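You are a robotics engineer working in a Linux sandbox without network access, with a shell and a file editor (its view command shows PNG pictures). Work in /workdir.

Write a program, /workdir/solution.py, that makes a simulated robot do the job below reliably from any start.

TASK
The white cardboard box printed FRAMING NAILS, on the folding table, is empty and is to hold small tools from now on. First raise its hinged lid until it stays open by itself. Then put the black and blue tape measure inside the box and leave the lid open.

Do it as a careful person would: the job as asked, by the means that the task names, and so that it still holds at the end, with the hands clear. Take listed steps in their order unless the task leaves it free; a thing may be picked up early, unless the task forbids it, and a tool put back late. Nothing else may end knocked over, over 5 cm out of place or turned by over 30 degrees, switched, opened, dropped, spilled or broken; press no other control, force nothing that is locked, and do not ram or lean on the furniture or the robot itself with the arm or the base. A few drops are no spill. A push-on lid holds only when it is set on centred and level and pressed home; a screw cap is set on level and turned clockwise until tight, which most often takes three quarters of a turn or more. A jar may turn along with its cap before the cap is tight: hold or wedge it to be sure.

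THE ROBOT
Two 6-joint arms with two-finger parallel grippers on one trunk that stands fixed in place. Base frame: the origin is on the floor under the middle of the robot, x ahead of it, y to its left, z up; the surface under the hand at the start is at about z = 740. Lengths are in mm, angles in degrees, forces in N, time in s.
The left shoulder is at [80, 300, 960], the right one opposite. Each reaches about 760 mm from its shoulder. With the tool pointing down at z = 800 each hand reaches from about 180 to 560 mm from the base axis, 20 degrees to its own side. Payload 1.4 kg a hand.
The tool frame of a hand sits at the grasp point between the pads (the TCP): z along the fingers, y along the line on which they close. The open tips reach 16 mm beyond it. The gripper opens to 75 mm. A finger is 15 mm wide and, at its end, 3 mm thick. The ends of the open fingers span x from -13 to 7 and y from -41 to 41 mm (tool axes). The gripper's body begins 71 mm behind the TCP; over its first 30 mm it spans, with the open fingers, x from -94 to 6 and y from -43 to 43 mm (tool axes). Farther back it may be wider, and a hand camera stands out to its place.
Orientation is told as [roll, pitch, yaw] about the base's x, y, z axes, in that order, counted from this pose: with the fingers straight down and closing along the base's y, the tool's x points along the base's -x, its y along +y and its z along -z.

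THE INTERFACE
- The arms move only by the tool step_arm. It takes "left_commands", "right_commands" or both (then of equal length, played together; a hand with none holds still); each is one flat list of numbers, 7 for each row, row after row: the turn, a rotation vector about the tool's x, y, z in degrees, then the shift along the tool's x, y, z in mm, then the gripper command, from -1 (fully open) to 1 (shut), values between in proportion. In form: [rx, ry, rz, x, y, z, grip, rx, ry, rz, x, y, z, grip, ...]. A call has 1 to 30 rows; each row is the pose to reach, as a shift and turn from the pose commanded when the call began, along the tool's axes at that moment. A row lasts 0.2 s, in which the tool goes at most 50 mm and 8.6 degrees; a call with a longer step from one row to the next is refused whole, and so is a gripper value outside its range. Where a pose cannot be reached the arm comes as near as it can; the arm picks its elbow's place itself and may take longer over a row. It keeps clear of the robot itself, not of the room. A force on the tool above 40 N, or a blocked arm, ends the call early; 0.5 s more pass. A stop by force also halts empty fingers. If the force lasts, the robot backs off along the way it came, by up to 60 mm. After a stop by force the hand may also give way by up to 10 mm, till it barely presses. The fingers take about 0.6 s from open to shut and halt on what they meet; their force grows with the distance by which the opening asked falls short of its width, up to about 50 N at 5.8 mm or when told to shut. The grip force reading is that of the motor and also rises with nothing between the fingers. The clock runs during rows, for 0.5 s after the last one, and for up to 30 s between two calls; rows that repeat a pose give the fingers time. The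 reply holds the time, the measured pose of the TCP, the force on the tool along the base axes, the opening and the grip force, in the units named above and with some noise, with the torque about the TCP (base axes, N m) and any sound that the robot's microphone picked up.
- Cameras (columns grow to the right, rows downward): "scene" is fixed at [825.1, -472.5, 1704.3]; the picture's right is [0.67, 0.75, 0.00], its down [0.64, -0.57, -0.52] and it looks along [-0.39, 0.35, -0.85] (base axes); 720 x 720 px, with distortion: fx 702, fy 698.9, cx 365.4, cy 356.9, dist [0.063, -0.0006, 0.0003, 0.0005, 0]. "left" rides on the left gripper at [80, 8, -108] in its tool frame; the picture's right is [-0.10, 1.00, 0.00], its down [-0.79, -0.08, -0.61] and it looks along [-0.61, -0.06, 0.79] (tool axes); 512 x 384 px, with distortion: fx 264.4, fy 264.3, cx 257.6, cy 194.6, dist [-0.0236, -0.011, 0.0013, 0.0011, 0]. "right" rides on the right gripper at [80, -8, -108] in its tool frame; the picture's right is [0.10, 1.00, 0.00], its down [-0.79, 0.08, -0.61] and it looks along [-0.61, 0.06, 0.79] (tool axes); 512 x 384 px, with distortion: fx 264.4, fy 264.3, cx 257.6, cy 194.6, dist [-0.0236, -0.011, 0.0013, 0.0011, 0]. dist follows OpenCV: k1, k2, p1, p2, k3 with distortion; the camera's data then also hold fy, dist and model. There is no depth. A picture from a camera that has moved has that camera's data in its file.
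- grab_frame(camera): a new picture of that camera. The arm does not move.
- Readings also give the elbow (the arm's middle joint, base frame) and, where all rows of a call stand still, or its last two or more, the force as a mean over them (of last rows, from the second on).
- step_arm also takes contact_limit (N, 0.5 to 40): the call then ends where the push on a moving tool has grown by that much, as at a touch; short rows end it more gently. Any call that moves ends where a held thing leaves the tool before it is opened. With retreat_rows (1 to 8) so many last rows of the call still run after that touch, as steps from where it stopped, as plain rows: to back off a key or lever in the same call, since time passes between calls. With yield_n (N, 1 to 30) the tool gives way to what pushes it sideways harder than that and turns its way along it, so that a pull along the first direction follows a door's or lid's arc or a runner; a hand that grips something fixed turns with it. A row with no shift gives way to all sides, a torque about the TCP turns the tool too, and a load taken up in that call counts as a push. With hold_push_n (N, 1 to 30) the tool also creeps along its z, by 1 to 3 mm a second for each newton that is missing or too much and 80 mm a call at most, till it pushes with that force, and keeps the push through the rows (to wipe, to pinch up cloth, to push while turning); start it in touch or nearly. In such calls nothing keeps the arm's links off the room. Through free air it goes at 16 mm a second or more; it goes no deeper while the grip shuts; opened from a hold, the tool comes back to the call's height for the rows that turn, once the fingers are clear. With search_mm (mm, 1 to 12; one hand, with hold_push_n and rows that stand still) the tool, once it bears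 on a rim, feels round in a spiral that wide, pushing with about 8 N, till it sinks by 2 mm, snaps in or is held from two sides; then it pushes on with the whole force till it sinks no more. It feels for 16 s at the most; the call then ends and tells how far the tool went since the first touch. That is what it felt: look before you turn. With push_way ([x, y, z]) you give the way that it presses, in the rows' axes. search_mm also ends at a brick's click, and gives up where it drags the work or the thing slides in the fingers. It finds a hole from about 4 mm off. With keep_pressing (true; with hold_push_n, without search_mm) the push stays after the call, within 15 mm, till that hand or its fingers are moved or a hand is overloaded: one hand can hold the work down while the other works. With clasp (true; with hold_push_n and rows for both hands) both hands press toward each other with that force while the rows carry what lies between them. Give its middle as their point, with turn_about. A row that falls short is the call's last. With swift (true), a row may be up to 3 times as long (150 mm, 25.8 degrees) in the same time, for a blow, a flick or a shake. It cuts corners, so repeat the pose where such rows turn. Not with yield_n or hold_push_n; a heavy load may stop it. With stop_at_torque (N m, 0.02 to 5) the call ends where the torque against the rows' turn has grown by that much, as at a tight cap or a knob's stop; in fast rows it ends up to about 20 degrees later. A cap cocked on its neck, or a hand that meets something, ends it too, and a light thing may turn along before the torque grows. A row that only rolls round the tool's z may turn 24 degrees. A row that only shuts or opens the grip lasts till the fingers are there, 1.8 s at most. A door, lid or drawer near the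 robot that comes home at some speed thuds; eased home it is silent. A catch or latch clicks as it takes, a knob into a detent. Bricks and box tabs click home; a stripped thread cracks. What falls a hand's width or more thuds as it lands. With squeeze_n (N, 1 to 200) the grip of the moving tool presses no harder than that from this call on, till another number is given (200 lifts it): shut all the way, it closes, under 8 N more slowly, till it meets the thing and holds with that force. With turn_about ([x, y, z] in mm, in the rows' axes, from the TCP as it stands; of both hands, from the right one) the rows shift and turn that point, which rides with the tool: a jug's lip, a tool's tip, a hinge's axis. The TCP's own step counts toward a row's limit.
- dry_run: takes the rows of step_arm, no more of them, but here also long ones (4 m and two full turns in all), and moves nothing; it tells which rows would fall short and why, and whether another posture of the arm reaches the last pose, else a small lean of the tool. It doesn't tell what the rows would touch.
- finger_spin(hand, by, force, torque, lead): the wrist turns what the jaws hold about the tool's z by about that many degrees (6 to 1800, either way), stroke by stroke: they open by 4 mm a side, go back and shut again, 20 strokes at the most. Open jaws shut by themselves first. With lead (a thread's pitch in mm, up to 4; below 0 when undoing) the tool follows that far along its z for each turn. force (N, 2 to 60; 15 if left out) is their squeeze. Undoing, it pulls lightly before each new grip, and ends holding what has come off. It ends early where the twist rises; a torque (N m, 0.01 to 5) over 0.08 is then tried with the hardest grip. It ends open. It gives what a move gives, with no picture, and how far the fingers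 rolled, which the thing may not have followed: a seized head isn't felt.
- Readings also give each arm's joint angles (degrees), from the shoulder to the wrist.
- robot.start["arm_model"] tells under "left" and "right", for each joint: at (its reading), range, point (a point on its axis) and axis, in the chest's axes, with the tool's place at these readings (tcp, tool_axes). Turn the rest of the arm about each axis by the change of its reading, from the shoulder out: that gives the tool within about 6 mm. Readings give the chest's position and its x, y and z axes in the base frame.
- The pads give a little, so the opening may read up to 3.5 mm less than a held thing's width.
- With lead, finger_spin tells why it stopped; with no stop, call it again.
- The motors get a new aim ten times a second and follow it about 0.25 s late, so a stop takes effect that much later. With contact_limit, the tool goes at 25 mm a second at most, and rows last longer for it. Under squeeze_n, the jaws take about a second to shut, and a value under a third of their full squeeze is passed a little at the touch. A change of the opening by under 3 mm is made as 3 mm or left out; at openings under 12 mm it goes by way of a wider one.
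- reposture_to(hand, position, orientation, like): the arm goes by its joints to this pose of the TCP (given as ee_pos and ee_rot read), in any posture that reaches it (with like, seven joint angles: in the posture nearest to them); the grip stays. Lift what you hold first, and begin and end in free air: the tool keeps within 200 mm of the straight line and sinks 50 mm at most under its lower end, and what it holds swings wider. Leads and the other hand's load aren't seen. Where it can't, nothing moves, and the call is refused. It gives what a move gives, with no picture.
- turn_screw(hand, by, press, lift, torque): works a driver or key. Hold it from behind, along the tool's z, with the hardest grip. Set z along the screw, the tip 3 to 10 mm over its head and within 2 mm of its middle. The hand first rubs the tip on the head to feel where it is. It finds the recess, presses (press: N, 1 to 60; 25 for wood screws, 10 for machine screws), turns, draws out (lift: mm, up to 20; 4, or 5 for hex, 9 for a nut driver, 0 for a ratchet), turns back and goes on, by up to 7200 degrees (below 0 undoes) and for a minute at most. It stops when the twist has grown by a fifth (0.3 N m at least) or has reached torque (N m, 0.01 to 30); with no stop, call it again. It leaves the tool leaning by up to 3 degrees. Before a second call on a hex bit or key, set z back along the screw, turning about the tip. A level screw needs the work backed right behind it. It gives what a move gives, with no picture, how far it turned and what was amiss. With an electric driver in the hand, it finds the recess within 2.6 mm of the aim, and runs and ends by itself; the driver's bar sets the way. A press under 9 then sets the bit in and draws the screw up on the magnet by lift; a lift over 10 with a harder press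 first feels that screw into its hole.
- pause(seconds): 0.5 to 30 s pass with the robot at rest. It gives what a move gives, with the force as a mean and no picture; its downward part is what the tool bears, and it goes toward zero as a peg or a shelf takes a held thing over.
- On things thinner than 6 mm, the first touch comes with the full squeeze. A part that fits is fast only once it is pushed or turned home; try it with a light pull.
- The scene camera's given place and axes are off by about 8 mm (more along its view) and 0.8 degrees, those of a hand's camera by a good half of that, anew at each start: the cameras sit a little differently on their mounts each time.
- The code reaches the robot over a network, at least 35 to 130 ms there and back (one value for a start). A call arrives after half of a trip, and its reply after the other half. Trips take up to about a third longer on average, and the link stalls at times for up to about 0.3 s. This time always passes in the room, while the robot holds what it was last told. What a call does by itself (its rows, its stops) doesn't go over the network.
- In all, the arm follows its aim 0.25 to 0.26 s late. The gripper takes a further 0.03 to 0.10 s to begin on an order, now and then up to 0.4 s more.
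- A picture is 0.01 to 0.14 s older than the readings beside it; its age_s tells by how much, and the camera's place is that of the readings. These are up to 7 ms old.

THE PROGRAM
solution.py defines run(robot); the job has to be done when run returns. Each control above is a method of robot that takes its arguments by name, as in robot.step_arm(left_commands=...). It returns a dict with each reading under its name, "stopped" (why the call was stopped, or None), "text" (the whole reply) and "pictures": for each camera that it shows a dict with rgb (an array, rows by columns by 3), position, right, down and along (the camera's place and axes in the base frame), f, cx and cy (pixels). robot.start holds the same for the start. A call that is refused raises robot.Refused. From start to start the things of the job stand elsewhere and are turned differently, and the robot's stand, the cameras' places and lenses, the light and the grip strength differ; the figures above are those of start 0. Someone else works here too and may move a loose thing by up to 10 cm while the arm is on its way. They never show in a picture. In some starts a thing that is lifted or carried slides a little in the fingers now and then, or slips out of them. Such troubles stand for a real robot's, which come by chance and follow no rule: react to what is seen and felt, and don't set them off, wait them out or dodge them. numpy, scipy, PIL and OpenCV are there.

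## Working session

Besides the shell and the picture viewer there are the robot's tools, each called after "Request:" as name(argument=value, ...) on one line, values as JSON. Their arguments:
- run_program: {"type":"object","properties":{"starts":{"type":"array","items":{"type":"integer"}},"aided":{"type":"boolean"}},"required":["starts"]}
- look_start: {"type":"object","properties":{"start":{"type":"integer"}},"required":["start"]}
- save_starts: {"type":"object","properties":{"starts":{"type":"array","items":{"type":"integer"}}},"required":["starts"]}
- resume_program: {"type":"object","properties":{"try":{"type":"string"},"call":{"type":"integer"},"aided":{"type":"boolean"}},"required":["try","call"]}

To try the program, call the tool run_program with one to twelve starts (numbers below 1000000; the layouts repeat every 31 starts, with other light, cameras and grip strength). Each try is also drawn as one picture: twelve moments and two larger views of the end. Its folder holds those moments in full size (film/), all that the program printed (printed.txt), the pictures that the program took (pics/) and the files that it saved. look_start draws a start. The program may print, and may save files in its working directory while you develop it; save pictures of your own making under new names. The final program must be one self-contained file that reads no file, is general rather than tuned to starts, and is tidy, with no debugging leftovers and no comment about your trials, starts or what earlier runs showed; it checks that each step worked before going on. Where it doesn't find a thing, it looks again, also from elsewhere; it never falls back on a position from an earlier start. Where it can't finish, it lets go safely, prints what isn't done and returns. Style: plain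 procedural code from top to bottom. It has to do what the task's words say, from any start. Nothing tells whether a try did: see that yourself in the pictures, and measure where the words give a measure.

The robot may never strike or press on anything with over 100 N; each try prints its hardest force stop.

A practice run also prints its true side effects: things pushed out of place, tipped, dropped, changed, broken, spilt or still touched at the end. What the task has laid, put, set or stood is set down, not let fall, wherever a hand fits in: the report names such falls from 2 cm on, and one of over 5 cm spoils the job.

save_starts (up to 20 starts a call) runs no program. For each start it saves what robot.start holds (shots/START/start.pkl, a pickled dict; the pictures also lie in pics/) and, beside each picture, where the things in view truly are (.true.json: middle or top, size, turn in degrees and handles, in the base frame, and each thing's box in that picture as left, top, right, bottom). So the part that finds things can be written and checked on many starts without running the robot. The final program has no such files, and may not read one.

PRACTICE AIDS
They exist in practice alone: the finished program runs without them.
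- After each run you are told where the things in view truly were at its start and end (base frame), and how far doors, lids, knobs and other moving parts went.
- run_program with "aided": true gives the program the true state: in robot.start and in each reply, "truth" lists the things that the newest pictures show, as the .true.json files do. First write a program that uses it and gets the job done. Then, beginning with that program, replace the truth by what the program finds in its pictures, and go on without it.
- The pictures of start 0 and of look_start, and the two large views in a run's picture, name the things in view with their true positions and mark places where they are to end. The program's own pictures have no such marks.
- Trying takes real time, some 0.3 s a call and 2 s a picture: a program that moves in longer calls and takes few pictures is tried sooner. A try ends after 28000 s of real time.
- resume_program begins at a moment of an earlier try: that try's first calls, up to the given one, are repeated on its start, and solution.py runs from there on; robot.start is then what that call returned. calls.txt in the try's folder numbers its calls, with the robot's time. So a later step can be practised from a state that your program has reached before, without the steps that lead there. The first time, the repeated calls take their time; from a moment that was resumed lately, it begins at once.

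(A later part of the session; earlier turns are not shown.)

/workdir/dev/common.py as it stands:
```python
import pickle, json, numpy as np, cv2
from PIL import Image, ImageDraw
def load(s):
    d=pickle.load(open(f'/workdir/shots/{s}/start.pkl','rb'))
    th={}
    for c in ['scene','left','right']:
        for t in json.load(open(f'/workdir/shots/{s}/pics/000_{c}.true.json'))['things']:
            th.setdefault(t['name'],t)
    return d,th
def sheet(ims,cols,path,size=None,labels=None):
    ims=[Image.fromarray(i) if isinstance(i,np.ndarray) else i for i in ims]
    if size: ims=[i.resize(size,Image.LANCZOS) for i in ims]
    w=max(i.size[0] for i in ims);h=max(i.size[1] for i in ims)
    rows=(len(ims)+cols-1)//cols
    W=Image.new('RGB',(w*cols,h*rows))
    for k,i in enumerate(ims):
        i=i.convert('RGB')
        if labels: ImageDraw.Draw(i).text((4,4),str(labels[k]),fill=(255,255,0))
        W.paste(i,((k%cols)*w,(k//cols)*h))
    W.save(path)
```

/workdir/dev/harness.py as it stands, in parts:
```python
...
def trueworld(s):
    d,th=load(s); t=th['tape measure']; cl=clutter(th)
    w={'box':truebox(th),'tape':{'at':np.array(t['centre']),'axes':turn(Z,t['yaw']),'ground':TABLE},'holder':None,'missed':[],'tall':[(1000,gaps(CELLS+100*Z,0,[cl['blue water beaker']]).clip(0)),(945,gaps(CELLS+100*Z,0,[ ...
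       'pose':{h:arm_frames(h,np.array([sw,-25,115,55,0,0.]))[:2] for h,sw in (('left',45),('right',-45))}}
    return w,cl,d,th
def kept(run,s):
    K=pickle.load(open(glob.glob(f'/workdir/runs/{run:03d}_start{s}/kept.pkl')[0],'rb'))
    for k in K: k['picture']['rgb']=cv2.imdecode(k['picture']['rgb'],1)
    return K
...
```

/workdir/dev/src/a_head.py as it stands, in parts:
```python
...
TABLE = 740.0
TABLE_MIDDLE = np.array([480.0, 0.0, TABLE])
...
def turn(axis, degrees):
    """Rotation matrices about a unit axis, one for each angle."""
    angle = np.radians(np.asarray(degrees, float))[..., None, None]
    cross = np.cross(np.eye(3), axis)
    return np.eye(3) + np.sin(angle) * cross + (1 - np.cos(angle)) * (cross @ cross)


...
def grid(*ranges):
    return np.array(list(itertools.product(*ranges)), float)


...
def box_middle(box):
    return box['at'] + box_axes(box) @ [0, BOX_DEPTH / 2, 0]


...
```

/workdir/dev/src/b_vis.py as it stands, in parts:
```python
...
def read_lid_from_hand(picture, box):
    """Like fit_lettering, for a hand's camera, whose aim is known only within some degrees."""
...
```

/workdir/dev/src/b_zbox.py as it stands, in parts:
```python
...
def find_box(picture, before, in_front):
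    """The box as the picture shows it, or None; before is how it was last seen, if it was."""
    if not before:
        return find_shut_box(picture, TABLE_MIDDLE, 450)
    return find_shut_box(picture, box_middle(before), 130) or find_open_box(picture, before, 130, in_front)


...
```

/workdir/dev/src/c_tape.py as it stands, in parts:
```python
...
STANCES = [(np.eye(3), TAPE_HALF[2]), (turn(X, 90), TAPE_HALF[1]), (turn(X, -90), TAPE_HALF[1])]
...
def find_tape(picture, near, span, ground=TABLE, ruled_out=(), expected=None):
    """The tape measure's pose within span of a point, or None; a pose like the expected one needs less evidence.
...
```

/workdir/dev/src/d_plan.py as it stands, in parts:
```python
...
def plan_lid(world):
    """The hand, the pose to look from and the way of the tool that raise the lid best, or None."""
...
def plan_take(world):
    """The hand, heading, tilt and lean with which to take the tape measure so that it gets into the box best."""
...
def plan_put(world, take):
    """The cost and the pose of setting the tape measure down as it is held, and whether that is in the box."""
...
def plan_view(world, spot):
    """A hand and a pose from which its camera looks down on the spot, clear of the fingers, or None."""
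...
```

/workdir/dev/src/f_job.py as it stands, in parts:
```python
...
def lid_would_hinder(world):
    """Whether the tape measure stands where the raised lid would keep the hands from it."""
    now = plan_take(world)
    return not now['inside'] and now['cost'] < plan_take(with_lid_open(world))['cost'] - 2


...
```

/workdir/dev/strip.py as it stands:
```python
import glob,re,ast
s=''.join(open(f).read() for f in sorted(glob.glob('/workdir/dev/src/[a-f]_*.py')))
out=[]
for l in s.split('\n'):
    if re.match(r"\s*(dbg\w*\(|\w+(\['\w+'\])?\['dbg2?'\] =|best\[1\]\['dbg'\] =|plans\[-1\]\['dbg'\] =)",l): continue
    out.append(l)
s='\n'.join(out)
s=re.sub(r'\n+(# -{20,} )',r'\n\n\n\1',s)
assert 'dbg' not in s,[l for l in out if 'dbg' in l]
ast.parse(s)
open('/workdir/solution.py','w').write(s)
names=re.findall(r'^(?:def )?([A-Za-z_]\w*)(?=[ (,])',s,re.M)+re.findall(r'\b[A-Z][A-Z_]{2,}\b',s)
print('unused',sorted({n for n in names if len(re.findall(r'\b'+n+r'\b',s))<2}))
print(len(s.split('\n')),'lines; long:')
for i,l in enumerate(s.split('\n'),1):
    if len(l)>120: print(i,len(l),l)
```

```bash
cd /workdir/dev; cat > t20.py <<'E'
from harness import *
import warnings; warnings.simplefilter('error')
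rng=np.random.default_rng(1)
for n in range(36):
    s=int(rng.integers(31)); w,cl,d,th=trueworld(s); w['parked']=dict(w['pose'])
    w['box']['lid']=float(rng.choice([0,9,15,19,21,30,45,60,75,90,103]))
    if n%6==0: w['box']['at']=w['box']['at']+[rng.uniform(200,500),0,0]
    w['bare']=np.zeros((0,3)) if n%2 else grid([330,400],[0,70],[TABLE])
    st,h=STANCES[rng.integers(3)]
    at=[np.r_[rng.uniform(150,950),rng.uniform(-600,600),TABLE+h],box_middle(w['box'])+[rng.uniform(-60,60),rng.uniform(-40,40),-82+h]][n%3==0]
    w['tape']={'at':at,'axes':turn(Z,rng.uniform(0,360))@st}
    if n%4==0: w['tall']=[]
    t0=time.process_time(); p=plan_lid(w); t1=time.process_time(); hind=lid_would_hinder(w); t=plan_take(w); c=plan_put(w,t)
    w['box']['lid']=119; t2=plan_take(w); c2=plan_put(w,t2); v=plan_view(w,at)
    print(s,'lid',p and round(p['cost'],1),'%.1fs'%(t1-t0),'take %.0f %.0f put %.0f %.0f'%(t['cost'],t2['cost'],c[0],c2[0]),hind,v and v[0])
# blank and noisy pictures
K=kept(17,99)
for k in (K[4],K[10]):
    for rgb in (np.zeros_like(k['picture']['rgb']),np.full_like(k['picture']['rgb'],255),rng.integers(0,255,k['picture']['rgb'].shape).astype(np.uint8)):
        warnings.simplefilter('ignore')
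        pic=dict(k['picture'],rgb=rgb); b=K[10]['box']
        print(find_box(pic,None,[]),find_box(pic,b,[]),find_tape(pic,TABLE_MIDDLE,200),read_lid_from_hand(pic,dict(b,lid=0))[0])
E
python t20.py
```

```text
14 lid None 0.8s take 4635 4635 put 2193 2008 False None
4 lid 107.9 1.1s take 175 175 put inf 3 False left
3 lid 0.8 1.0s take 9 14 put 5 1 True right
14 lid 1.6 0.9s take 24 24 put inf 1 False right
28 lid 0.6 1.1s take 2281 2281 put 110 104 False None
4 lid 1.6 1.1s take 2107 2107 put inf 107 False None
14 lid None 0.8s take 4983 4983 put 1864 1679 False None
18 lid 2.7 0.8s take 651 651 put inf 104 False left
11 lid 1.1 1.0s take 1391 1391 put 10 10 False left
2 lid 107.9 1.2s take 23 23 put inf 3 False right
21 lid 1.4 1.3s take 1771 1771 put 112 101 False None
24 lid 7.7 1.2s take 166 166 put inf 3 False left
2 lid None 1.0s take 319 319 put 342 105 False right
23 lid 2.7 1.0s take 147 147 put inf 127 False left
19 lid 1.0 1.3s take 39 43 put 35 39 True left
13 lid 1.4 1.1s take 10 10 put inf 3 False right
27 lid 1.0 1.1s take 43 43 put 26 6 False right
30 lid 1.0 1.2s take 5 5 put inf 2 False right
6 lid None 0.9s take 4021 4021 put 1891 1682 False None
22 lid 1.0 1.0s take 5 5 put inf 1 False right
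4 lid 107.9 1.2s take 10 10 put 7 7 False left
23 lid 4.5 0.9s take 125 135 put inf 5 False right
27 lid 107.9 1.3s take 6 6 put 6 6 False left
16 lid 104.8 1.5s take 99 99 put inf 4 False right
18 lid None 0.8s take 2043 2043 put 1237 1052 False None
19 lid 107.9 1.5s take 1750 1750 put inf 107 False None
10 lid 2.7 1.0s take 88 88 put 8 8 False right
15 lid 107.8 1.2s take 17 17 put inf 2 False right
12 lid 0.6 1.1s take 8 8 put 4 4 False left
26 lid 2.5 1.0s take 3 3 put inf 1 False right
4 lid None 0.8s take 2965 2965 put 1343 1134 False None
24 lid 0.7 1.1s take 5 5 put inf 4 False right
2 lid 0.9 1.4s take 117 117 put 6 2 False right
18 lid 2.7 1.0s take 30 51 put inf 4 False right
13 lid 1.1 1.1s take 2 2 put 18 2 False right
1 lid 0.8 1.0s take 963 963 put inf 206 False None
None None None 0
None None None 0
None None None 0
None None None 0
None None None 0
None None None 0Exception ignored in: <_io.FileIO name='/workdir/shots/14/start.pkl' mode='rb' closefd=True>
Traceback (most recent call last):
  File "/workdir/dev/common.py", line 4, in load
    d=pickle.load(open(f'/workdir/shots/{s}/start.pkl','rb'))
ResourceWarning: unclosed file <_io.BufferedReader name='/workdir/shots/14/start.pkl'>
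Exception ignored in: <_io.FileIO name='/workdir/shots/14/pics/000_scene.true.json' mode='rb' closefd=True>
Traceback (most recent call last):
  File "/workdir/dev/common.py", line 7, in load
    for t in json.load(open(f'/workdir/shots/{s}/pics/000_{c}.true.json'))['things']:
ResourceWarning: unclosed file <_io.TextIOWrapper name='/workdir/shots/14/pics/000_scene.true.json' mode='r' encoding='UTF-8'>
Exception ignored in: <_io.FileIO name='/workdir/shots/14/pics/000_left.true.json' mode='rb' closefd=True>
Traceback (most recent call last):
  File "/workdir/dev/common.py", line 7, in load
    for t in json.load(open(f'/workdir/shots/{s}/pics/000_{c}.true.json'))['things']:
ResourceWarning: unclosed file <_io.TextIOWrapper name='/workdir/shots/14/pics/000_left.true.json' mode='r' encoding='UTF-8'>
Exception ignored in: <_io.FileIO name='/workdir/shots/14/pics/000_right.true.json' mode='rb' closefd=True>
Traceback (most recent call last):
  File "/workdir/dev/common.py", line 7, in load
    for t in json.load(open(f'/workdir/shots/{s}/pics/000_{c}.true.json'))['things']:
ResourceWarning: unclosed file <_io.TextIOWrapper name='/workdir/shots/14/pics/000_right.true.json' mode='r' encoding='UTF-8'>
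Exception ignored in: <_io.FileIO name='/workdir/shots/0/start.pkl' mode='rb' closefd=True>
Traceback (most recent call last):
  File "/workdir/dev/common.py", line 4, in load
    d=pickle.load(open(f'/workdir/shots/{s}/start.pkl','rb'))
ResourceWarning: unclosed file <_io.BufferedReader name='/workdir/shots/0/start.pkl'>
Exception ignored in: <_io.FileIO name='/workdir/shots/0/pics/000_scene.true.json' mode='rb' closefd=True>
Traceback (most recent call last):
  File "/workdir/dev/common.py", line 7, in load
    for t in json.load(open(f'/workdir/shots/{s}/pics/000_{c}.true.json'))['things']:
ResourceWarning: unclosed file <_io.TextIOWrapper name='/workdir/shots/0/pics/000_scene.true.json' mode='r' encoding='UTF-8'>
Exception ignored in: <_io.FileIO name='/workdir/shots/0/pics/000_left.true.json' mode='rb' closefd=True>
Traceback (most recent call last):
  File "/workdir/dev/common.py", line 7, in load
    for t in json.load(open(f'/workdir/shots/{s}/pics/000_{c}.true.json'))['things']:
ResourceWarning: unclosed file <_io.TextIOWrapper name='/workdir/shots/0/pics/000_left.true.json' mode='r' encoding='UTF-8'>
Exception ignored in: <_io.FileIO name='/workdir/shots/0/pics/000_right.true.json' mode='rb' closefd=True>
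Traceback (most recent call last):
  File "/workdir/dev/common.py", line 7, in load
    for t in json.load(open(f'/workdir/shots/{s}/pics/000_{c}.true.json'))['things']:
ResourceWarning: unclosed file <_io.TextIOWrapper name='/workdir/shots/0/pics/000_right.true.json' mode='r' encoding='UTF-8'>
Exception ignored in: <_io.FileIO name='/workdir/shots/16/start.pkl' mode='rb' closefd=True>
Traceback (most recent call last):
  File "/workdir/dev/common.py", line 4, in load
    d=pickle.load(open(f'/workdir/shots/{s}/start.pkl','rb'))
ResourceWarning: unclosed file <_io.BufferedReader name='/workdir/shots/16/start.pkl'>
Exception ignored in: <_io.FileIO name='/workdir/shots/16/pics/000_scene.true.json' mode='rb' closefd=True>
Traceback (most recent call last):
  File "/workdir/dev/common.py", line 7, in load
    for t in json.load(open(f'/workdir/shots/{s}/pics/000_{c}.true.json'))['things']:
ResourceWarning: unclosed file <_io.TextIOWrapper name='/workdir/shots/16/pics/000_scene.true.json' mode='r' encoding='UTF-8'>
Exception ignored in: <_io.FileIO name='/workdir/shots/16/pics/000_left.true.json' mode='rb' closefd=True>
Traceback (most recent call last):
  File "/workdir/dev/common.py", line 7, in load
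    for t in json.load(open(f'/workdir/shots/{s}/pics/000_{c}.true.json'))['things']:
ResourceWarning: unclosed file <_io.TextIOWrapper name='/workdir/shots/16/pics/000_left.true.json' mode='r' encoding='UTF-8'>
Exception ignored in: <_io.FileIO name='/workdir/shots/16/pics/000_right.true.json' mode='rb' closefd=True>
Traceback (most recent call last):
  File "/workdir/dev/common.py", line 7, in load
    for t in json.load(open(f'/workdir/shots/{s}/pics/000_{c}.true.json'))['things']:
ResourceWarning: unclosed file <_io.TextIOWrapper name='/workdir/shots/16/pics/000_right.true.json' mode='r' encoding='UTF-8'>
Exception ignored in: <_io.FileIO name='/workdir/shots/21/start.pkl' mode='rb' closefd=True>
Traceback (most recent call last):
  File "/workdir/dev/common.py", line 4, in load
    d=pickle.load(open(f'/workdir/shots/{s}/start.pkl','rb'))
ResourceWarning: unclosed file <_io.BufferedReader name='/workdir/shots/21/start.pkl'>
Exception ignored in: <_io.FileIO name='/workdir/shots/21/pics/000_scene.true.json' mode='rb' closefd=True>
Traceback (most recent call last):
  File "/workdir/dev/common.py", line 7, in load
    for t in json.load(open(f'/workdir/shots/{s}/pics/000_{c}.true.json'))['things']:
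ResourceWarning: unclosed file <_io.TextIOWrapper name='/workdir/shots/21/pics/000_scene.true.json' mode='r' encoding='UTF-8'>
Exception ignored in: <_io.FileIO name='/workdir/shots/21/pics/000_left.true.json' mode='rb' closefd=True>
Traceback (most recent call last):
  File "/workdir/dev/common.py", line 7, in load
    for t in json.load(open(f'/workdir/shots/{s}/pics/000_{c}.true.json'))['things']:
ResourceWarning: unclosed file <_io.TextIOWrapper name='/workdir/shots/21/pics/000_left.true.json' mode='r' encoding='UTF-8'>
Exception ignored in: <_io.FileIO name='/workdir/shots/21/pics/000_right.true.json' mode='rb' closefd=True>
Traceback (most recent call last):
  File "/workdir/dev/common.py", line 7, in load
    for t in json.load(open(f'/workdir/shots/{s}/pics/000_{c}.true.json'))['things']:
ResourceWarning: unclosed file <_io.TextIOWrapper name='/workdir/shots/21/pics/000_right.true.json' mode='r' encoding='UTF-8'>
Exception ignored in: <_io.FileIO name='/workdir/shots/4/start.pkl' mode='rb' closefd=True>
Traceback (most recent call last):
  File "/workdir/dev/common.py", line 4, in load
    d=pickle.load(open(f'/workdir/shots/{s}/start.pkl','rb'))
ResourceWarning: unclosed file <_io.BufferedReader name='/workdir/shots/4/start.pkl'>
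Exception ignored in: <_io.FileIO name='/workdir/shots/4/pics/000_scene.true.json' mode='rb' closefd=True>
Traceback (most recent call last):
  File "/workdir/dev/common.py", line 7, in load
    for t in json.load(open(f'/workdir/shots/{s}/pics/000_{c}.true.json'))['things']:
ResourceWarning: unclosed file <_io.TextIOWrapper name='/workdir/shots/4/pics/000_scene.true.json' mode='r' encoding='UTF-8'>
Exception ignored in: <_io.FileIO name='/workdir/shots/4/pics/000_left.true.json' mode='rb' closefd=True>
Traceback (most recent call last):
  File "/workdir/dev/common.py", line 7, in load
    for t in json.load(open(f'/workdir/shots/{s}/pics/000_{c}.true.json'))['things']:
ResourceWarning: unclosed file <_io.TextIOWrapper name='/workdir/shots/4/pics/000_left.true.json' mode='r' encoding='UTF-8'>
Exception ignored in: <_io.FileIO name='/workdir/shots/4/pics/000_right.true.json' mode='rb' closefd=True>
Traceback (most recent call last):
  File "/workdir/dev/common.py", line 7, in load
    for t in json.load(open(f'/workdir/shots/{s}/pics/000_{c}.true.json'))['things']:
ResourceWarning: unclosed file <_io.TextIOWrapper name='/workdir/shots/4/pics/000_right.true.json' mode='r' encoding='UTF-8'>
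Exception ignored in: <_io.FileIO name='/workdir/shots/0/start.pkl' mode='rb' closefd=True>
Traceback (most recent call last):
  File "/workdir/dev/common.py", line 4, in load
    d=pickle.load(open(f'/workdir/shots/{s}/start.pkl','rb'))
ResourceWarning: unclosed file <_io.BufferedReader name='/workdir/shots/0/start.pkl'>
Exception ignored in: <_io.FileIO name='/workdir/shots/0/pics/000_scene.true.json' mode='rb' closefd=True>
Traceback (most recent call last):
  File "/workdir/dev/common.py", line 7, in load
    for t in json.load(open(f'/workdir/shots/{s}/pics/000_{c}.true.json'))['things']:
ResourceWarning: unclosed file <_io.TextIOWrapper name='/workdir/shots/0/pics/000_scene.true.json' mode='r' encoding='UTF-8'>
Exception ignored in: <_io.FileIO name='/workdir/shots/0/pics/000_left.true.json' mode='rb' closefd=True>
Traceback (most recent call last):
  File "/workdir/dev/common.py", line 7, in load
    for t in json.load(open(f'/workdir/shots/{s}/pics/000_{c}.true.json'))['things']:
ResourceWarning: unclosed file <_io.TextIOWrapper name='/workdir/shots/0/pics/000_left.true.json' mode='r' encoding='UTF-8'>
Exception ignored in: <_io.FileIO name='/workdir/shots/0/pics/000_right.true.json' mode='rb' closefd=True>
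Traceback (most recent call last):
  File "/workdir/dev/common.py", line 7, in load
    for t in json.load(open(f'/workdir/shots/{s}/pics/000_{c}.true.json'))['things']:
ResourceWarning: unclosed file <_io.TextIOWrapper name='/workdir/shots/0/pics/000_right.true.json' mode='r' encoding='UTF-8'>
Exception ignored in: <_io.FileIO name='/workdir/shots/16/start.pkl' mode='rb' closefd=True>
Traceback (most recent call last):
  File "/workdir/dev/common.py", line 4, in load
    d=pickle.load(open(f'/workdir/shots/{s}/start.pkl','rb'))
ResourceWarning: unclosed file <_io.BufferedReader name='/workdir/shots/16/start.pkl'>
Exception ignored in: <_io.FileIO name='/workdir/shots/16/pics/000_scene.true.json' mode='rb' closefd=True>
Traceback (most recent call last):
  File "/workdir/dev/common.py", line 7, in load
    for t in json.load(open(f'/workdir/shots/{s}/pics/000_{c}.true.json'))['things']:
ResourceWarning: unclosed file <_io.TextIOWrapper name='/workdir/shots/16/pics/000_scene.true.json' mode='r' encoding='UTF-8'>
Exception ignored in: <_io.FileIO name='/workdir/shots/16/pics/000_left.true.json' mode='rb' closefd=True>
Traceback (most recent call last):
  File "/workdir/dev/common.py", line 7, in load
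    for t in json.load(open(f'/workdir/shots/{s}/pics/000_{c}.true.json'))['things']:
ResourceWarning: unclosed file <_io.TextIOWrapper name='/workdir/shots/16/pics/000_left.true.json' mode='r' encoding='UTF-8'>
Exception ignored in: <_io.FileIO name='/workdir/shots/16/pics/000_right.true.json' mode='rb' closefd=True>
Traceback (most recent call last):
  File "/workdir/dev/common.py", line 7, in load
    for t in json.load(open(f'/workdir/shots/{s}/pics/000_{c}.true.json'))['things']:
ResourceWarning: unclosed file <_io.TextIOWrapper name='/workdir/shots/16/pics/000_right.true.json' mode='r' encoding='UTF-8'>
Exception ignored in: <_io.FileIO name='/workdir/shots/21/start.pkl' mode='rb' closefd=True>
Traceback (most recent call last):
  File "/workdir/dev/common.py", line 4, in load
    d=pickle.load(open(f'/workdir/shots/{s}/start.pkl','rb'))
ResourceWarning: unclosed file <_io.BufferedReader name='/workdir/shots/21/start.pkl'>
Exception ignored in: <_io.FileIO name='/workdir/shots/21/pics/000_scene.true.json' mode='rb' closefd=True>
Traceback (most recent call last):
  File "/workdir/dev/common.py", line 7, in load
    for t in json.load(open(f'/workdir/shots/{s}/pics/000_{c}.true.json'))['things']:
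ResourceWarning: unclosed file <_io.TextIOWrapper name='/workdir/shots/21/pics/000_scene.true.json' mode='r' encoding='UTF-8'>
Exception ignored in: <_io.FileIO name='/workdir/shots/21/pics/000_left.true.json' mode='rb' closefd=True>
Traceback (most recent call last):
  File "/workdir/dev/common.py", line 7, in load
    for t in json.load(open(f'/workdir/shots/{s}/pics/000_{c}.true.json'))['things']:
ResourceWarning: unclosed file <_io.TextIOWrapper name='/workdir/shots/21/pics/000_left.true.json' mode='r' encoding='UTF-8'>
Exception ignored in: <_io.FileIO name='/workdir/shots/21/pics/000_right.true.json' mode='rb' closefd=True>
Traceback (most recent call last):
  File "/workdir/dev/common.py", line 7, in load
    for t in json.load(open(f'/workdir/shots/{s}/pics/000_{c}.true.json'))['things']:
ResourceWarning: unclosed file <_io.TextIOWrapper name='/workdir/shots/21/pics/000_right.true.json' mode='r' encoding='UTF-8'>
Exception ignored in: <_io.FileIO name='/workdir/shots/3/start.pkl' mode='rb' closefd=True>
Traceback (most recent call last):
  File "/workdir/dev/common.py", line 4, in load
    d=pickle.load(open(f'/workdir/shots/{s}/start.pkl','rb'))
ResourceWarning: unclosed file <_io.BufferedReader name='/workdir/shots/3/start.pkl'>
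Exception ignored in: <_io.FileIO name='/workdir/shots/3/pics/000_scene.true.json' mode='rb' closefd=True>
Traceback (most recent call last):
  File "/workdir/dev/common.py", line 7, in load
    for t in json.load(open(f'/workdir/shots/{s}/pics/000_{c}.true.json'))['things']:
ResourceWarning: unclosed file <_io.TextIOWrapper name='/workdir/shots/3/pics/000_scene.true.json' mode='r' encoding='UTF-8'>
Exception ignored in: <_io.FileIO name='/workdir/shots/3/pics/000_left.true.json' mode='rb' closefd=True>
Traceback (most recent call last):
  File "/workdir/dev/common.py", line 7, in load
    for t in json.load(open(f'/workdir/shots/{s}/pics/000_{c}.true.json'))['things']:
ResourceWarning: unclosed file <_io.TextIOWrapper name='/workdir/shots/3/pics/000_left.true.json' mode='r' encoding='UTF-8'>
Exception ignored in: <_io.FileIO name='/workdir/shots/3/pics/000_right.true.json' mode='rb' closefd=True>
Traceback (most recent call last):
  File "/workdir/dev/common.py", line 7, in load
    for t in json.load(open(f'/workdir/shots/{s}/pics/000_{c}.true.json'))['things']:
ResourceWarning: unclosed file <_io.TextIOWrapper name='/workdir/shots/3/pics/000_right.true.json' mode='r' encoding='UTF-8'>
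Exception ignored in: <_io.FileIO name='/workdir/shots/0/start.pkl' mode='rb' closefd=True>
Traceback (most recent call last):
  File "/workdir/dev/common.py", line 4, in load
    d=pickle.load(open(f'/workdir/shots/{s}/start.pkl','rb'))
< truncated lines 185-2703 >
... load
    d=pickle.load(open(f'/workdir/shots/{s}/start.pkl','rb'))
ResourceWarning: unclosed file <_io.BufferedReader name='/workdir/shots/21/start.pkl'>
Exception ignored in: <_io.FileIO name='/workdir/shots/21/pics/000_scene.true.json' mode='rb' closefd=True>
Traceback (most recent call last):
  File "/workdir/dev/common.py", line 7, in load
    for t in json.load(open(f'/workdir/shots/{s}/pics/000_{c}.true.json'))['things']:
ResourceWarning: unclosed file <_io.TextIOWrapper name='/workdir/shots/21/pics/000_scene.true.json' mode='r' encoding='UTF-8'>
Exception ignored in: <_io.FileIO name='/workdir/shots/21/pics/000_left.true.json' mode='rb' closefd=True>
Traceback (most recent call last):
  File "/workdir/dev/common.py", line 7, in load
    for t in json.load(open(f'/workdir/shots/{s}/pics/000_{c}.true.json'))['things']:
ResourceWarning: unclosed file <_io.TextIOWrapper name='/workdir/shots/21/pics/000_left.true.json' mode='r' encoding='UTF-8'>
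Exception ignored in: <_io.FileIO name='/workdir/shots/21/pics/000_right.true.json' mode='rb' closefd=True>
Traceback (most recent call last):
  File "/workdir/dev/common.py", line 7, in load
    for t in json.load(open(f'/workdir/shots/{s}/pics/000_{c}.true.json'))['things']:
ResourceWarning: unclosed file <_io.TextIOWrapper name='/workdir/shots/21/pics/000_right.true.json' mode='r' encoding='UTF-8'>
Exception ignored in: <_io.FileIO name='/workdir/shots/13/start.pkl' mode='rb' closefd=True>
Traceback (most recent call last):
  File "/workdir/dev/common.py", line 4, in load
    d=pickle.load(open(f'/workdir/shots/{s}/start.pkl','rb'))
ResourceWarning: unclosed file <_io.BufferedReader name='/workdir/shots/13/start.pkl'>
Exception ignored in: <_io.FileIO name='/workdir/shots/13/pics/000_scene.true.json' mode='rb' closefd=True>
Traceback (most recent call last):
  File "/workdir/dev/common.py", line 7, in load
    for t in json.load(open(f'/workdir/shots/{s}/pics/000_{c}.true.json'))['things']:
ResourceWarning: unclosed file <_io.TextIOWrapper name='/workdir/shots/13/pics/000_scene.true.json' mode='r' encoding='UTF-8'>
Exception ignored in: <_io.FileIO name='/workdir/shots/13/pics/000_left.true.json' mode='rb' closefd=True>
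Traceback (most recent call last):
  File "/workdir/dev/common.py", line 7, in load
    for t in json.load(open(f'/workdir/shots/{s}/pics/000_{c}.true.json'))['things']:
ResourceWarning: unclosed file <_io.TextIOWrapper name='/workdir/shots/13/pics/000_left.true.json' mode='r' encoding='UTF-8'>
Exception ignored in: <_io.FileIO name='/workdir/shots/13/pics/000_right.true.json' mode='rb' closefd=True>
Traceback (most recent call last):
  File "/workdir/dev/common.py", line 7, in load
    for t in json.load(open(f'/workdir/shots/{s}/pics/000_{c}.true.json'))['things']:
ResourceWarning: unclosed file <_io.TextIOWrapper name='/workdir/shots/13/pics/000_right.true.json' mode='r' encoding='UTF-8'>
Exception ignored in: <_io.FileIO name='/workdir/shots/0/start.pkl' mode='rb' closefd=True>
Traceback (most recent call last):
  File "/workdir/dev/common.py", line 4, in load
    d=pickle.load(open(f'/workdir/shots/{s}/start.pkl','rb'))
ResourceWarning: unclosed file <_io.BufferedReader name='/workdir/shots/0/start.pkl'>
Exception ignored in: <_io.FileIO name='/workdir/shots/0/pics/000_scene.true.json' mode='rb' closefd=True>
Traceback (most recent call last):
  File "/workdir/dev/common.py", line 7, in load
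    for t in json.load(open(f'/workdir/shots/{s}/pics/000_{c}.true.json'))['things']:
ResourceWarning: unclosed file <_io.TextIOWrapper name='/workdir/shots/0/pics/000_scene.true.json' mode='r' encoding='UTF-8'>
Exception ignored in: <_io.FileIO name='/workdir/shots/0/pics/000_left.true.json' mode='rb' closefd=True>
Traceback (most recent call last):
  File "/workdir/dev/common.py", line 7, in load
    for t in json.load(open(f'/workdir/shots/{s}/pics/000_{c}.true.json'))['things']:
ResourceWarning: unclosed file <_io.TextIOWrapper name='/workdir/shots/0/pics/000_left.true.json' mode='r' encoding='UTF-8'>
Exception ignored in: <_io.FileIO name='/workdir/shots/0/pics/000_right.true.json' mode='rb' closefd=True>
Traceback (most recent call last):
  File "/workdir/dev/common.py", line 7, in load
    for t in json.load(open(f'/workdir/shots/{s}/pics/000_{c}.true.json'))['things']:
ResourceWarning: unclosed file <_io.TextIOWrapper name='/workdir/shots/0/pics/000_right.true.json' mode='r' encoding='UTF-8'>
Exception ignored in: <_io.FileIO name='/workdir/shots/16/start.pkl' mode='rb' closefd=True>
Traceback (most recent call last):
  File "/workdir/dev/common.py", line 4, in load
    d=pickle.load(open(f'/workdir/shots/{s}/start.pkl','rb'))
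ResourceWarning: unclosed file <_io.BufferedReader name='/workdir/shots/16/start.pkl'>
Exception ignored in: <_io.FileIO name='/workdir/shots/16/pics/000_scene.true.json' mode='rb' closefd=True>
Traceback (most recent call last):
  File "/workdir/dev/common.py", line 7, in load
    for t in json.load(open(f'/workdir/shots/{s}/pics/000_{c}.true.json'))['things']:
ResourceWarning: unclosed file <_io.TextIOWrapper name='/workdir/shots/16/pics/000_scene.true.json' mode='r' encoding='UTF-8'>
Exception ignored in: <_io.FileIO name='/workdir/shots/16/pics/000_left.true.json' mode='rb' closefd=True>
Traceback (most recent call last):
  File "/workdir/dev/common.py", line 7, in load
    for t in json.load(open(f'/workdir/shots/{s}/pics/000_{c}.true.json'))['things']:
ResourceWarning: unclosed file <_io.TextIOWrapper name='/workdir/shots/16/pics/000_left.true.json' mode='r' encoding='UTF-8'>
Exception ignored in: <_io.FileIO name='/workdir/shots/16/pics/000_right.true.json' mode='rb' closefd=True>
Traceback (most recent call last):
  File "/workdir/dev/common.py", line 7, in load
    for t in json.load(open(f'/workdir/shots/{s}/pics/000_{c}.true.json'))['things']:
ResourceWarning: unclosed file <_io.TextIOWrapper name='/workdir/shots/16/pics/000_right.true.json' mode='r' encoding='UTF-8'>
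Exception ignored in: <_io.FileIO name='/workdir/shots/21/start.pkl' mode='rb' closefd=True>
Traceback (most recent call last):
  File "/workdir/dev/common.py", line 4, in load
    d=pickle.load(open(f'/workdir/shots/{s}/start.pkl','rb'))
ResourceWarning: unclosed file <_io.BufferedReader name='/workdir/shots/21/start.pkl'>
Exception ignored in: <_io.FileIO name='/workdir/shots/21/pics/000_scene.true.json' mode='rb' closefd=True>
Traceback (most recent call last):
  File "/workdir/dev/common.py", line 7, in load
    for t in json.load(open(f'/workdir/shots/{s}/pics/000_{c}.true.json'))['things']:
ResourceWarning: unclosed file <_io.TextIOWrapper name='/workdir/shots/21/pics/000_scene.true.json' mode='r' encoding='UTF-8'>
Exception ignored in: <_io.FileIO name='/workdir/shots/21/pics/000_left.true.json' mode='rb' closefd=True>
Traceback (most recent call last):
  File "/workdir/dev/common.py", line 7, in load
    for t in json.load(open(f'/workdir/shots/{s}/pics/000_{c}.true.json'))['things']:
ResourceWarning: unclosed file <_io.TextIOWrapper name='/workdir/shots/21/pics/000_left.true.json' mode='r' encoding='UTF-8'>
Exception ignored in: <_io.FileIO name='/workdir/shots/21/pics/000_right.true.json' mode='rb' closefd=True>
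Traceback (most recent call last):
  File "/workdir/dev/common.py", line 7, in load
    for t in json.load(open(f'/workdir/shots/{s}/pics/000_{c}.true.json'))['things']:
ResourceWarning: unclosed file <_io.TextIOWrapper name='/workdir/shots/21/pics/000_right.true.json' mode='r' encoding='UTF-8'>
Exception ignored in: <_io.FileIO name='/workdir/shots/1/start.pkl' mode='rb' closefd=True>
Traceback (most recent call last):
  File "/workdir/dev/common.py", line 4, in load
    d=pickle.load(open(f'/workdir/shots/{s}/start.pkl','rb'))
ResourceWarning: unclosed file <_io.BufferedReader name='/workdir/shots/1/start.pkl'>
Exception ignored in: <_io.FileIO name='/workdir/shots/1/pics/000_scene.true.json' mode='rb' closefd=True>
Traceback (most recent call last):
  File "/workdir/dev/common.py", line 7, in load
    for t in json.load(open(f'/workdir/shots/{s}/pics/000_{c}.true.json'))['things']:
ResourceWarning: unclosed file <_io.TextIOWrapper name='/workdir/shots/1/pics/000_scene.true.json' mode='r' encoding='UTF-8'>
Exception ignored in: <_io.FileIO name='/workdir/shots/1/pics/000_left.true.json' mode='rb' closefd=True>
Traceback (most recent call last):
  File "/workdir/dev/common.py", line 7, in load
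    for t in json.load(open(f'/workdir/shots/{s}/pics/000_{c}.true.json'))['things']:
ResourceWarning: unclosed file <_io.TextIOWrapper name='/workdir/shots/1/pics/000_left.true.json' mode='r' encoding='UTF-8'>
Exception ignored in: <_io.FileIO name='/workdir/shots/1/pics/000_right.true.json' mode='rb' closefd=True>
Traceback (most recent call last):
  File "/workdir/dev/common.py", line 7, in load
    for t in json.load(open(f'/workdir/shots/{s}/pics/000_{c}.true.json'))['things']:
ResourceWarning: unclosed file <_io.TextIOWrapper name='/workdir/shots/1/pics/000_right.true.json' mode='r' encoding='UTF-8'>
Exception ignored in: <_io.FileIO name='/workdir/shots/0/start.pkl' mode='rb' closefd=True>
Traceback (most recent call last):
  File "/workdir/dev/common.py", line 4, in load
    d=pickle.load(open(f'/workdir/shots/{s}/start.pkl','rb'))
ResourceWarning: unclosed file <_io.BufferedReader name='/workdir/shots/0/start.pkl'>
Exception ignored in: <_io.FileIO name='/workdir/shots/0/pics/000_scene.true.json' mode='rb' closefd=True>
Traceback (most recent call last):
  File "/workdir/dev/common.py", line 7, in load
    for t in json.load(open(f'/workdir/shots/{s}/pics/000_{c}.true.json'))['things']:
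ResourceWarning: unclosed file <_io.TextIOWrapper name='/workdir/shots/0/pics/000_scene.true.json' mode='r' encoding='UTF-8'>
Exception ignored in: <_io.FileIO name='/workdir/shots/0/pics/000_left.true.json' mode='rb' closefd=True>
Traceback (most recent call last):
  File "/workdir/dev/common.py", line 7, in load
    for t in json.load(open(f'/workdir/shots/{s}/pics/000_{c}.true.json'))['things']:
ResourceWarning: unclosed file <_io.TextIOWrapper name='/workdir/shots/0/pics/000_left.true.json' mode='r' encoding='UTF-8'>
Exception ignored in: <_io.FileIO name='/workdir/shots/0/pics/000_right.true.json' mode='rb' closefd=True>
Traceback (most recent call last):
  File "/workdir/dev/common.py", line 7, in load
    for t in json.load(open(f'/workdir/shots/{s}/pics/000_{c}.true.json'))['things']:
ResourceWarning: unclosed file <_io.TextIOWrapper name='/workdir/shots/0/pics/000_right.true.json' mode='r' encoding='UTF-8'>
Exception ignored in: <_io.FileIO name='/workdir/shots/16/start.pkl' mode='rb' closefd=True>
Traceback (most recent call last):
  File "/workdir/dev/common.py", line 4, in load
    d=pickle.load(open(f'/workdir/shots/{s}/start.pkl','rb'))
ResourceWarning: unclosed file <_io.BufferedReader name='/workdir/shots/16/start.pkl'>
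Exception ignored in: <_io.FileIO name='/workdir/shots/16/pics/000_scene.true.json' mode='rb' closefd=True>
Traceback (most recent call last):
  File "/workdir/dev/common.py", line 7, in load
    for t in json.load(open(f'/workdir/shots/{s}/pics/000_{c}.true.json'))['things']:
ResourceWarning: unclosed file <_io.TextIOWrapper name='/workdir/shots/16/pics/000_scene.true.json' mode='r' encoding='UTF-8'>
Exception ignored in: <_io.FileIO name='/workdir/shots/16/pics/000_left.true.json' mode='rb' closefd=True>
Traceback (most recent call last):
  File "/workdir/dev/common.py", line 7, in load
    for t in json.load(open(f'/workdir/shots/{s}/pics/000_{c}.true.json'))['things']:
ResourceWarning: unclosed file <_io.TextIOWrapper name='/workdir/shots/16/pics/000_left.true.json' mode='r' encoding='UTF-8'>
Exception ignored in: <_io.FileIO name='/workdir/shots/16/pics/000_right.true.json' mode='rb' closefd=True>
Traceback (most recent call last):
  File "/workdir/dev/common.py", line 7, in load
    for t in json.load(open(f'/workdir/shots/{s}/pics/000_{c}.true.json'))['things']:
ResourceWarning: unclosed file <_io.TextIOWrapper name='/workdir/shots/16/pics/000_right.true.json' mode='r' encoding='UTF-8'>
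Exception ignored in: <_io.FileIO name='/workdir/shots/21/start.pkl' mode='rb' closefd=True>
Traceback (most recent call last):
  File "/workdir/dev/common.py", line 4, in load
    d=pickle.load(open(f'/workdir/shots/{s}/start.pkl','rb'))
ResourceWarning: unclosed file <_io.BufferedReader name='/workdir/shots/21/start.pkl'>
Exception ignored in: <_io.FileIO name='/workdir/shots/21/pics/000_scene.true.json' mode='rb' closefd=True>
Traceback (most recent call last):
  File "/workdir/dev/common.py", line 7, in load
    for t in json.load(open(f'/workdir/shots/{s}/pics/000_{c}.true.json'))['things']:
ResourceWarning: unclosed file <_io.TextIOWrapper name='/workdir/shots/21/pics/000_scene.true.json' mode='r' encoding='UTF-8'>
Exception ignored in: <_io.FileIO name='/workdir/shots/21/pics/000_left.true.json' mode='rb' closefd=True>
Traceback (most recent call last):
  File "/workdir/dev/common.py", line 7, in load
    for t in json.load(open(f'/workdir/shots/{s}/pics/000_{c}.true.json'))['things']:
ResourceWarning: unclosed file <_io.TextIOWrapper name='/workdir/shots/21/pics/000_left.true.json' mode='r' encoding='UTF-8'>
Exception ignored in: <_io.FileIO name='/workdir/shots/21/pics/000_right.true.json' mode='rb' closefd=True>
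Traceback (most recent call last):
  File "/workdir/dev/common.py", line 7, in load
    for t in json.load(open(f'/workdir/shots/{s}/pics/000_{c}.true.json'))['things']:
ResourceWarning: unclosed file <_io.TextIOWrapper name='/workdir/shots/21/pics/000_right.true.json' mode='r' encoding='UTF-8'>
Exception ignored in: <_io.FileIO name='/workdir/runs/017_start99/kept.pkl' mode='rb' closefd=True>
Traceback (most recent call last):
  File "/workdir/dev/harness.py", line 35, in kept
    K=pickle.load(open(glob.glob(f'/workdir/runs/{run:03d}_start{s}/kept.pkl')[0],'rb'))
ResourceWarning: unclosed file <_io.BufferedReader name='/workdir/runs/017_start99/kept.pkl'>
```

```bash
cd /workdir/dev; python strip.py | tail -1; grep -c "dbg\|truth\|open(" ../solution.py; grep -n "open(" ../solution.py | grep -v "lid_is_open\|with_lid_open"; cp ../solution.py final_v1.py
```

```text
1383 lines; long:
11
```

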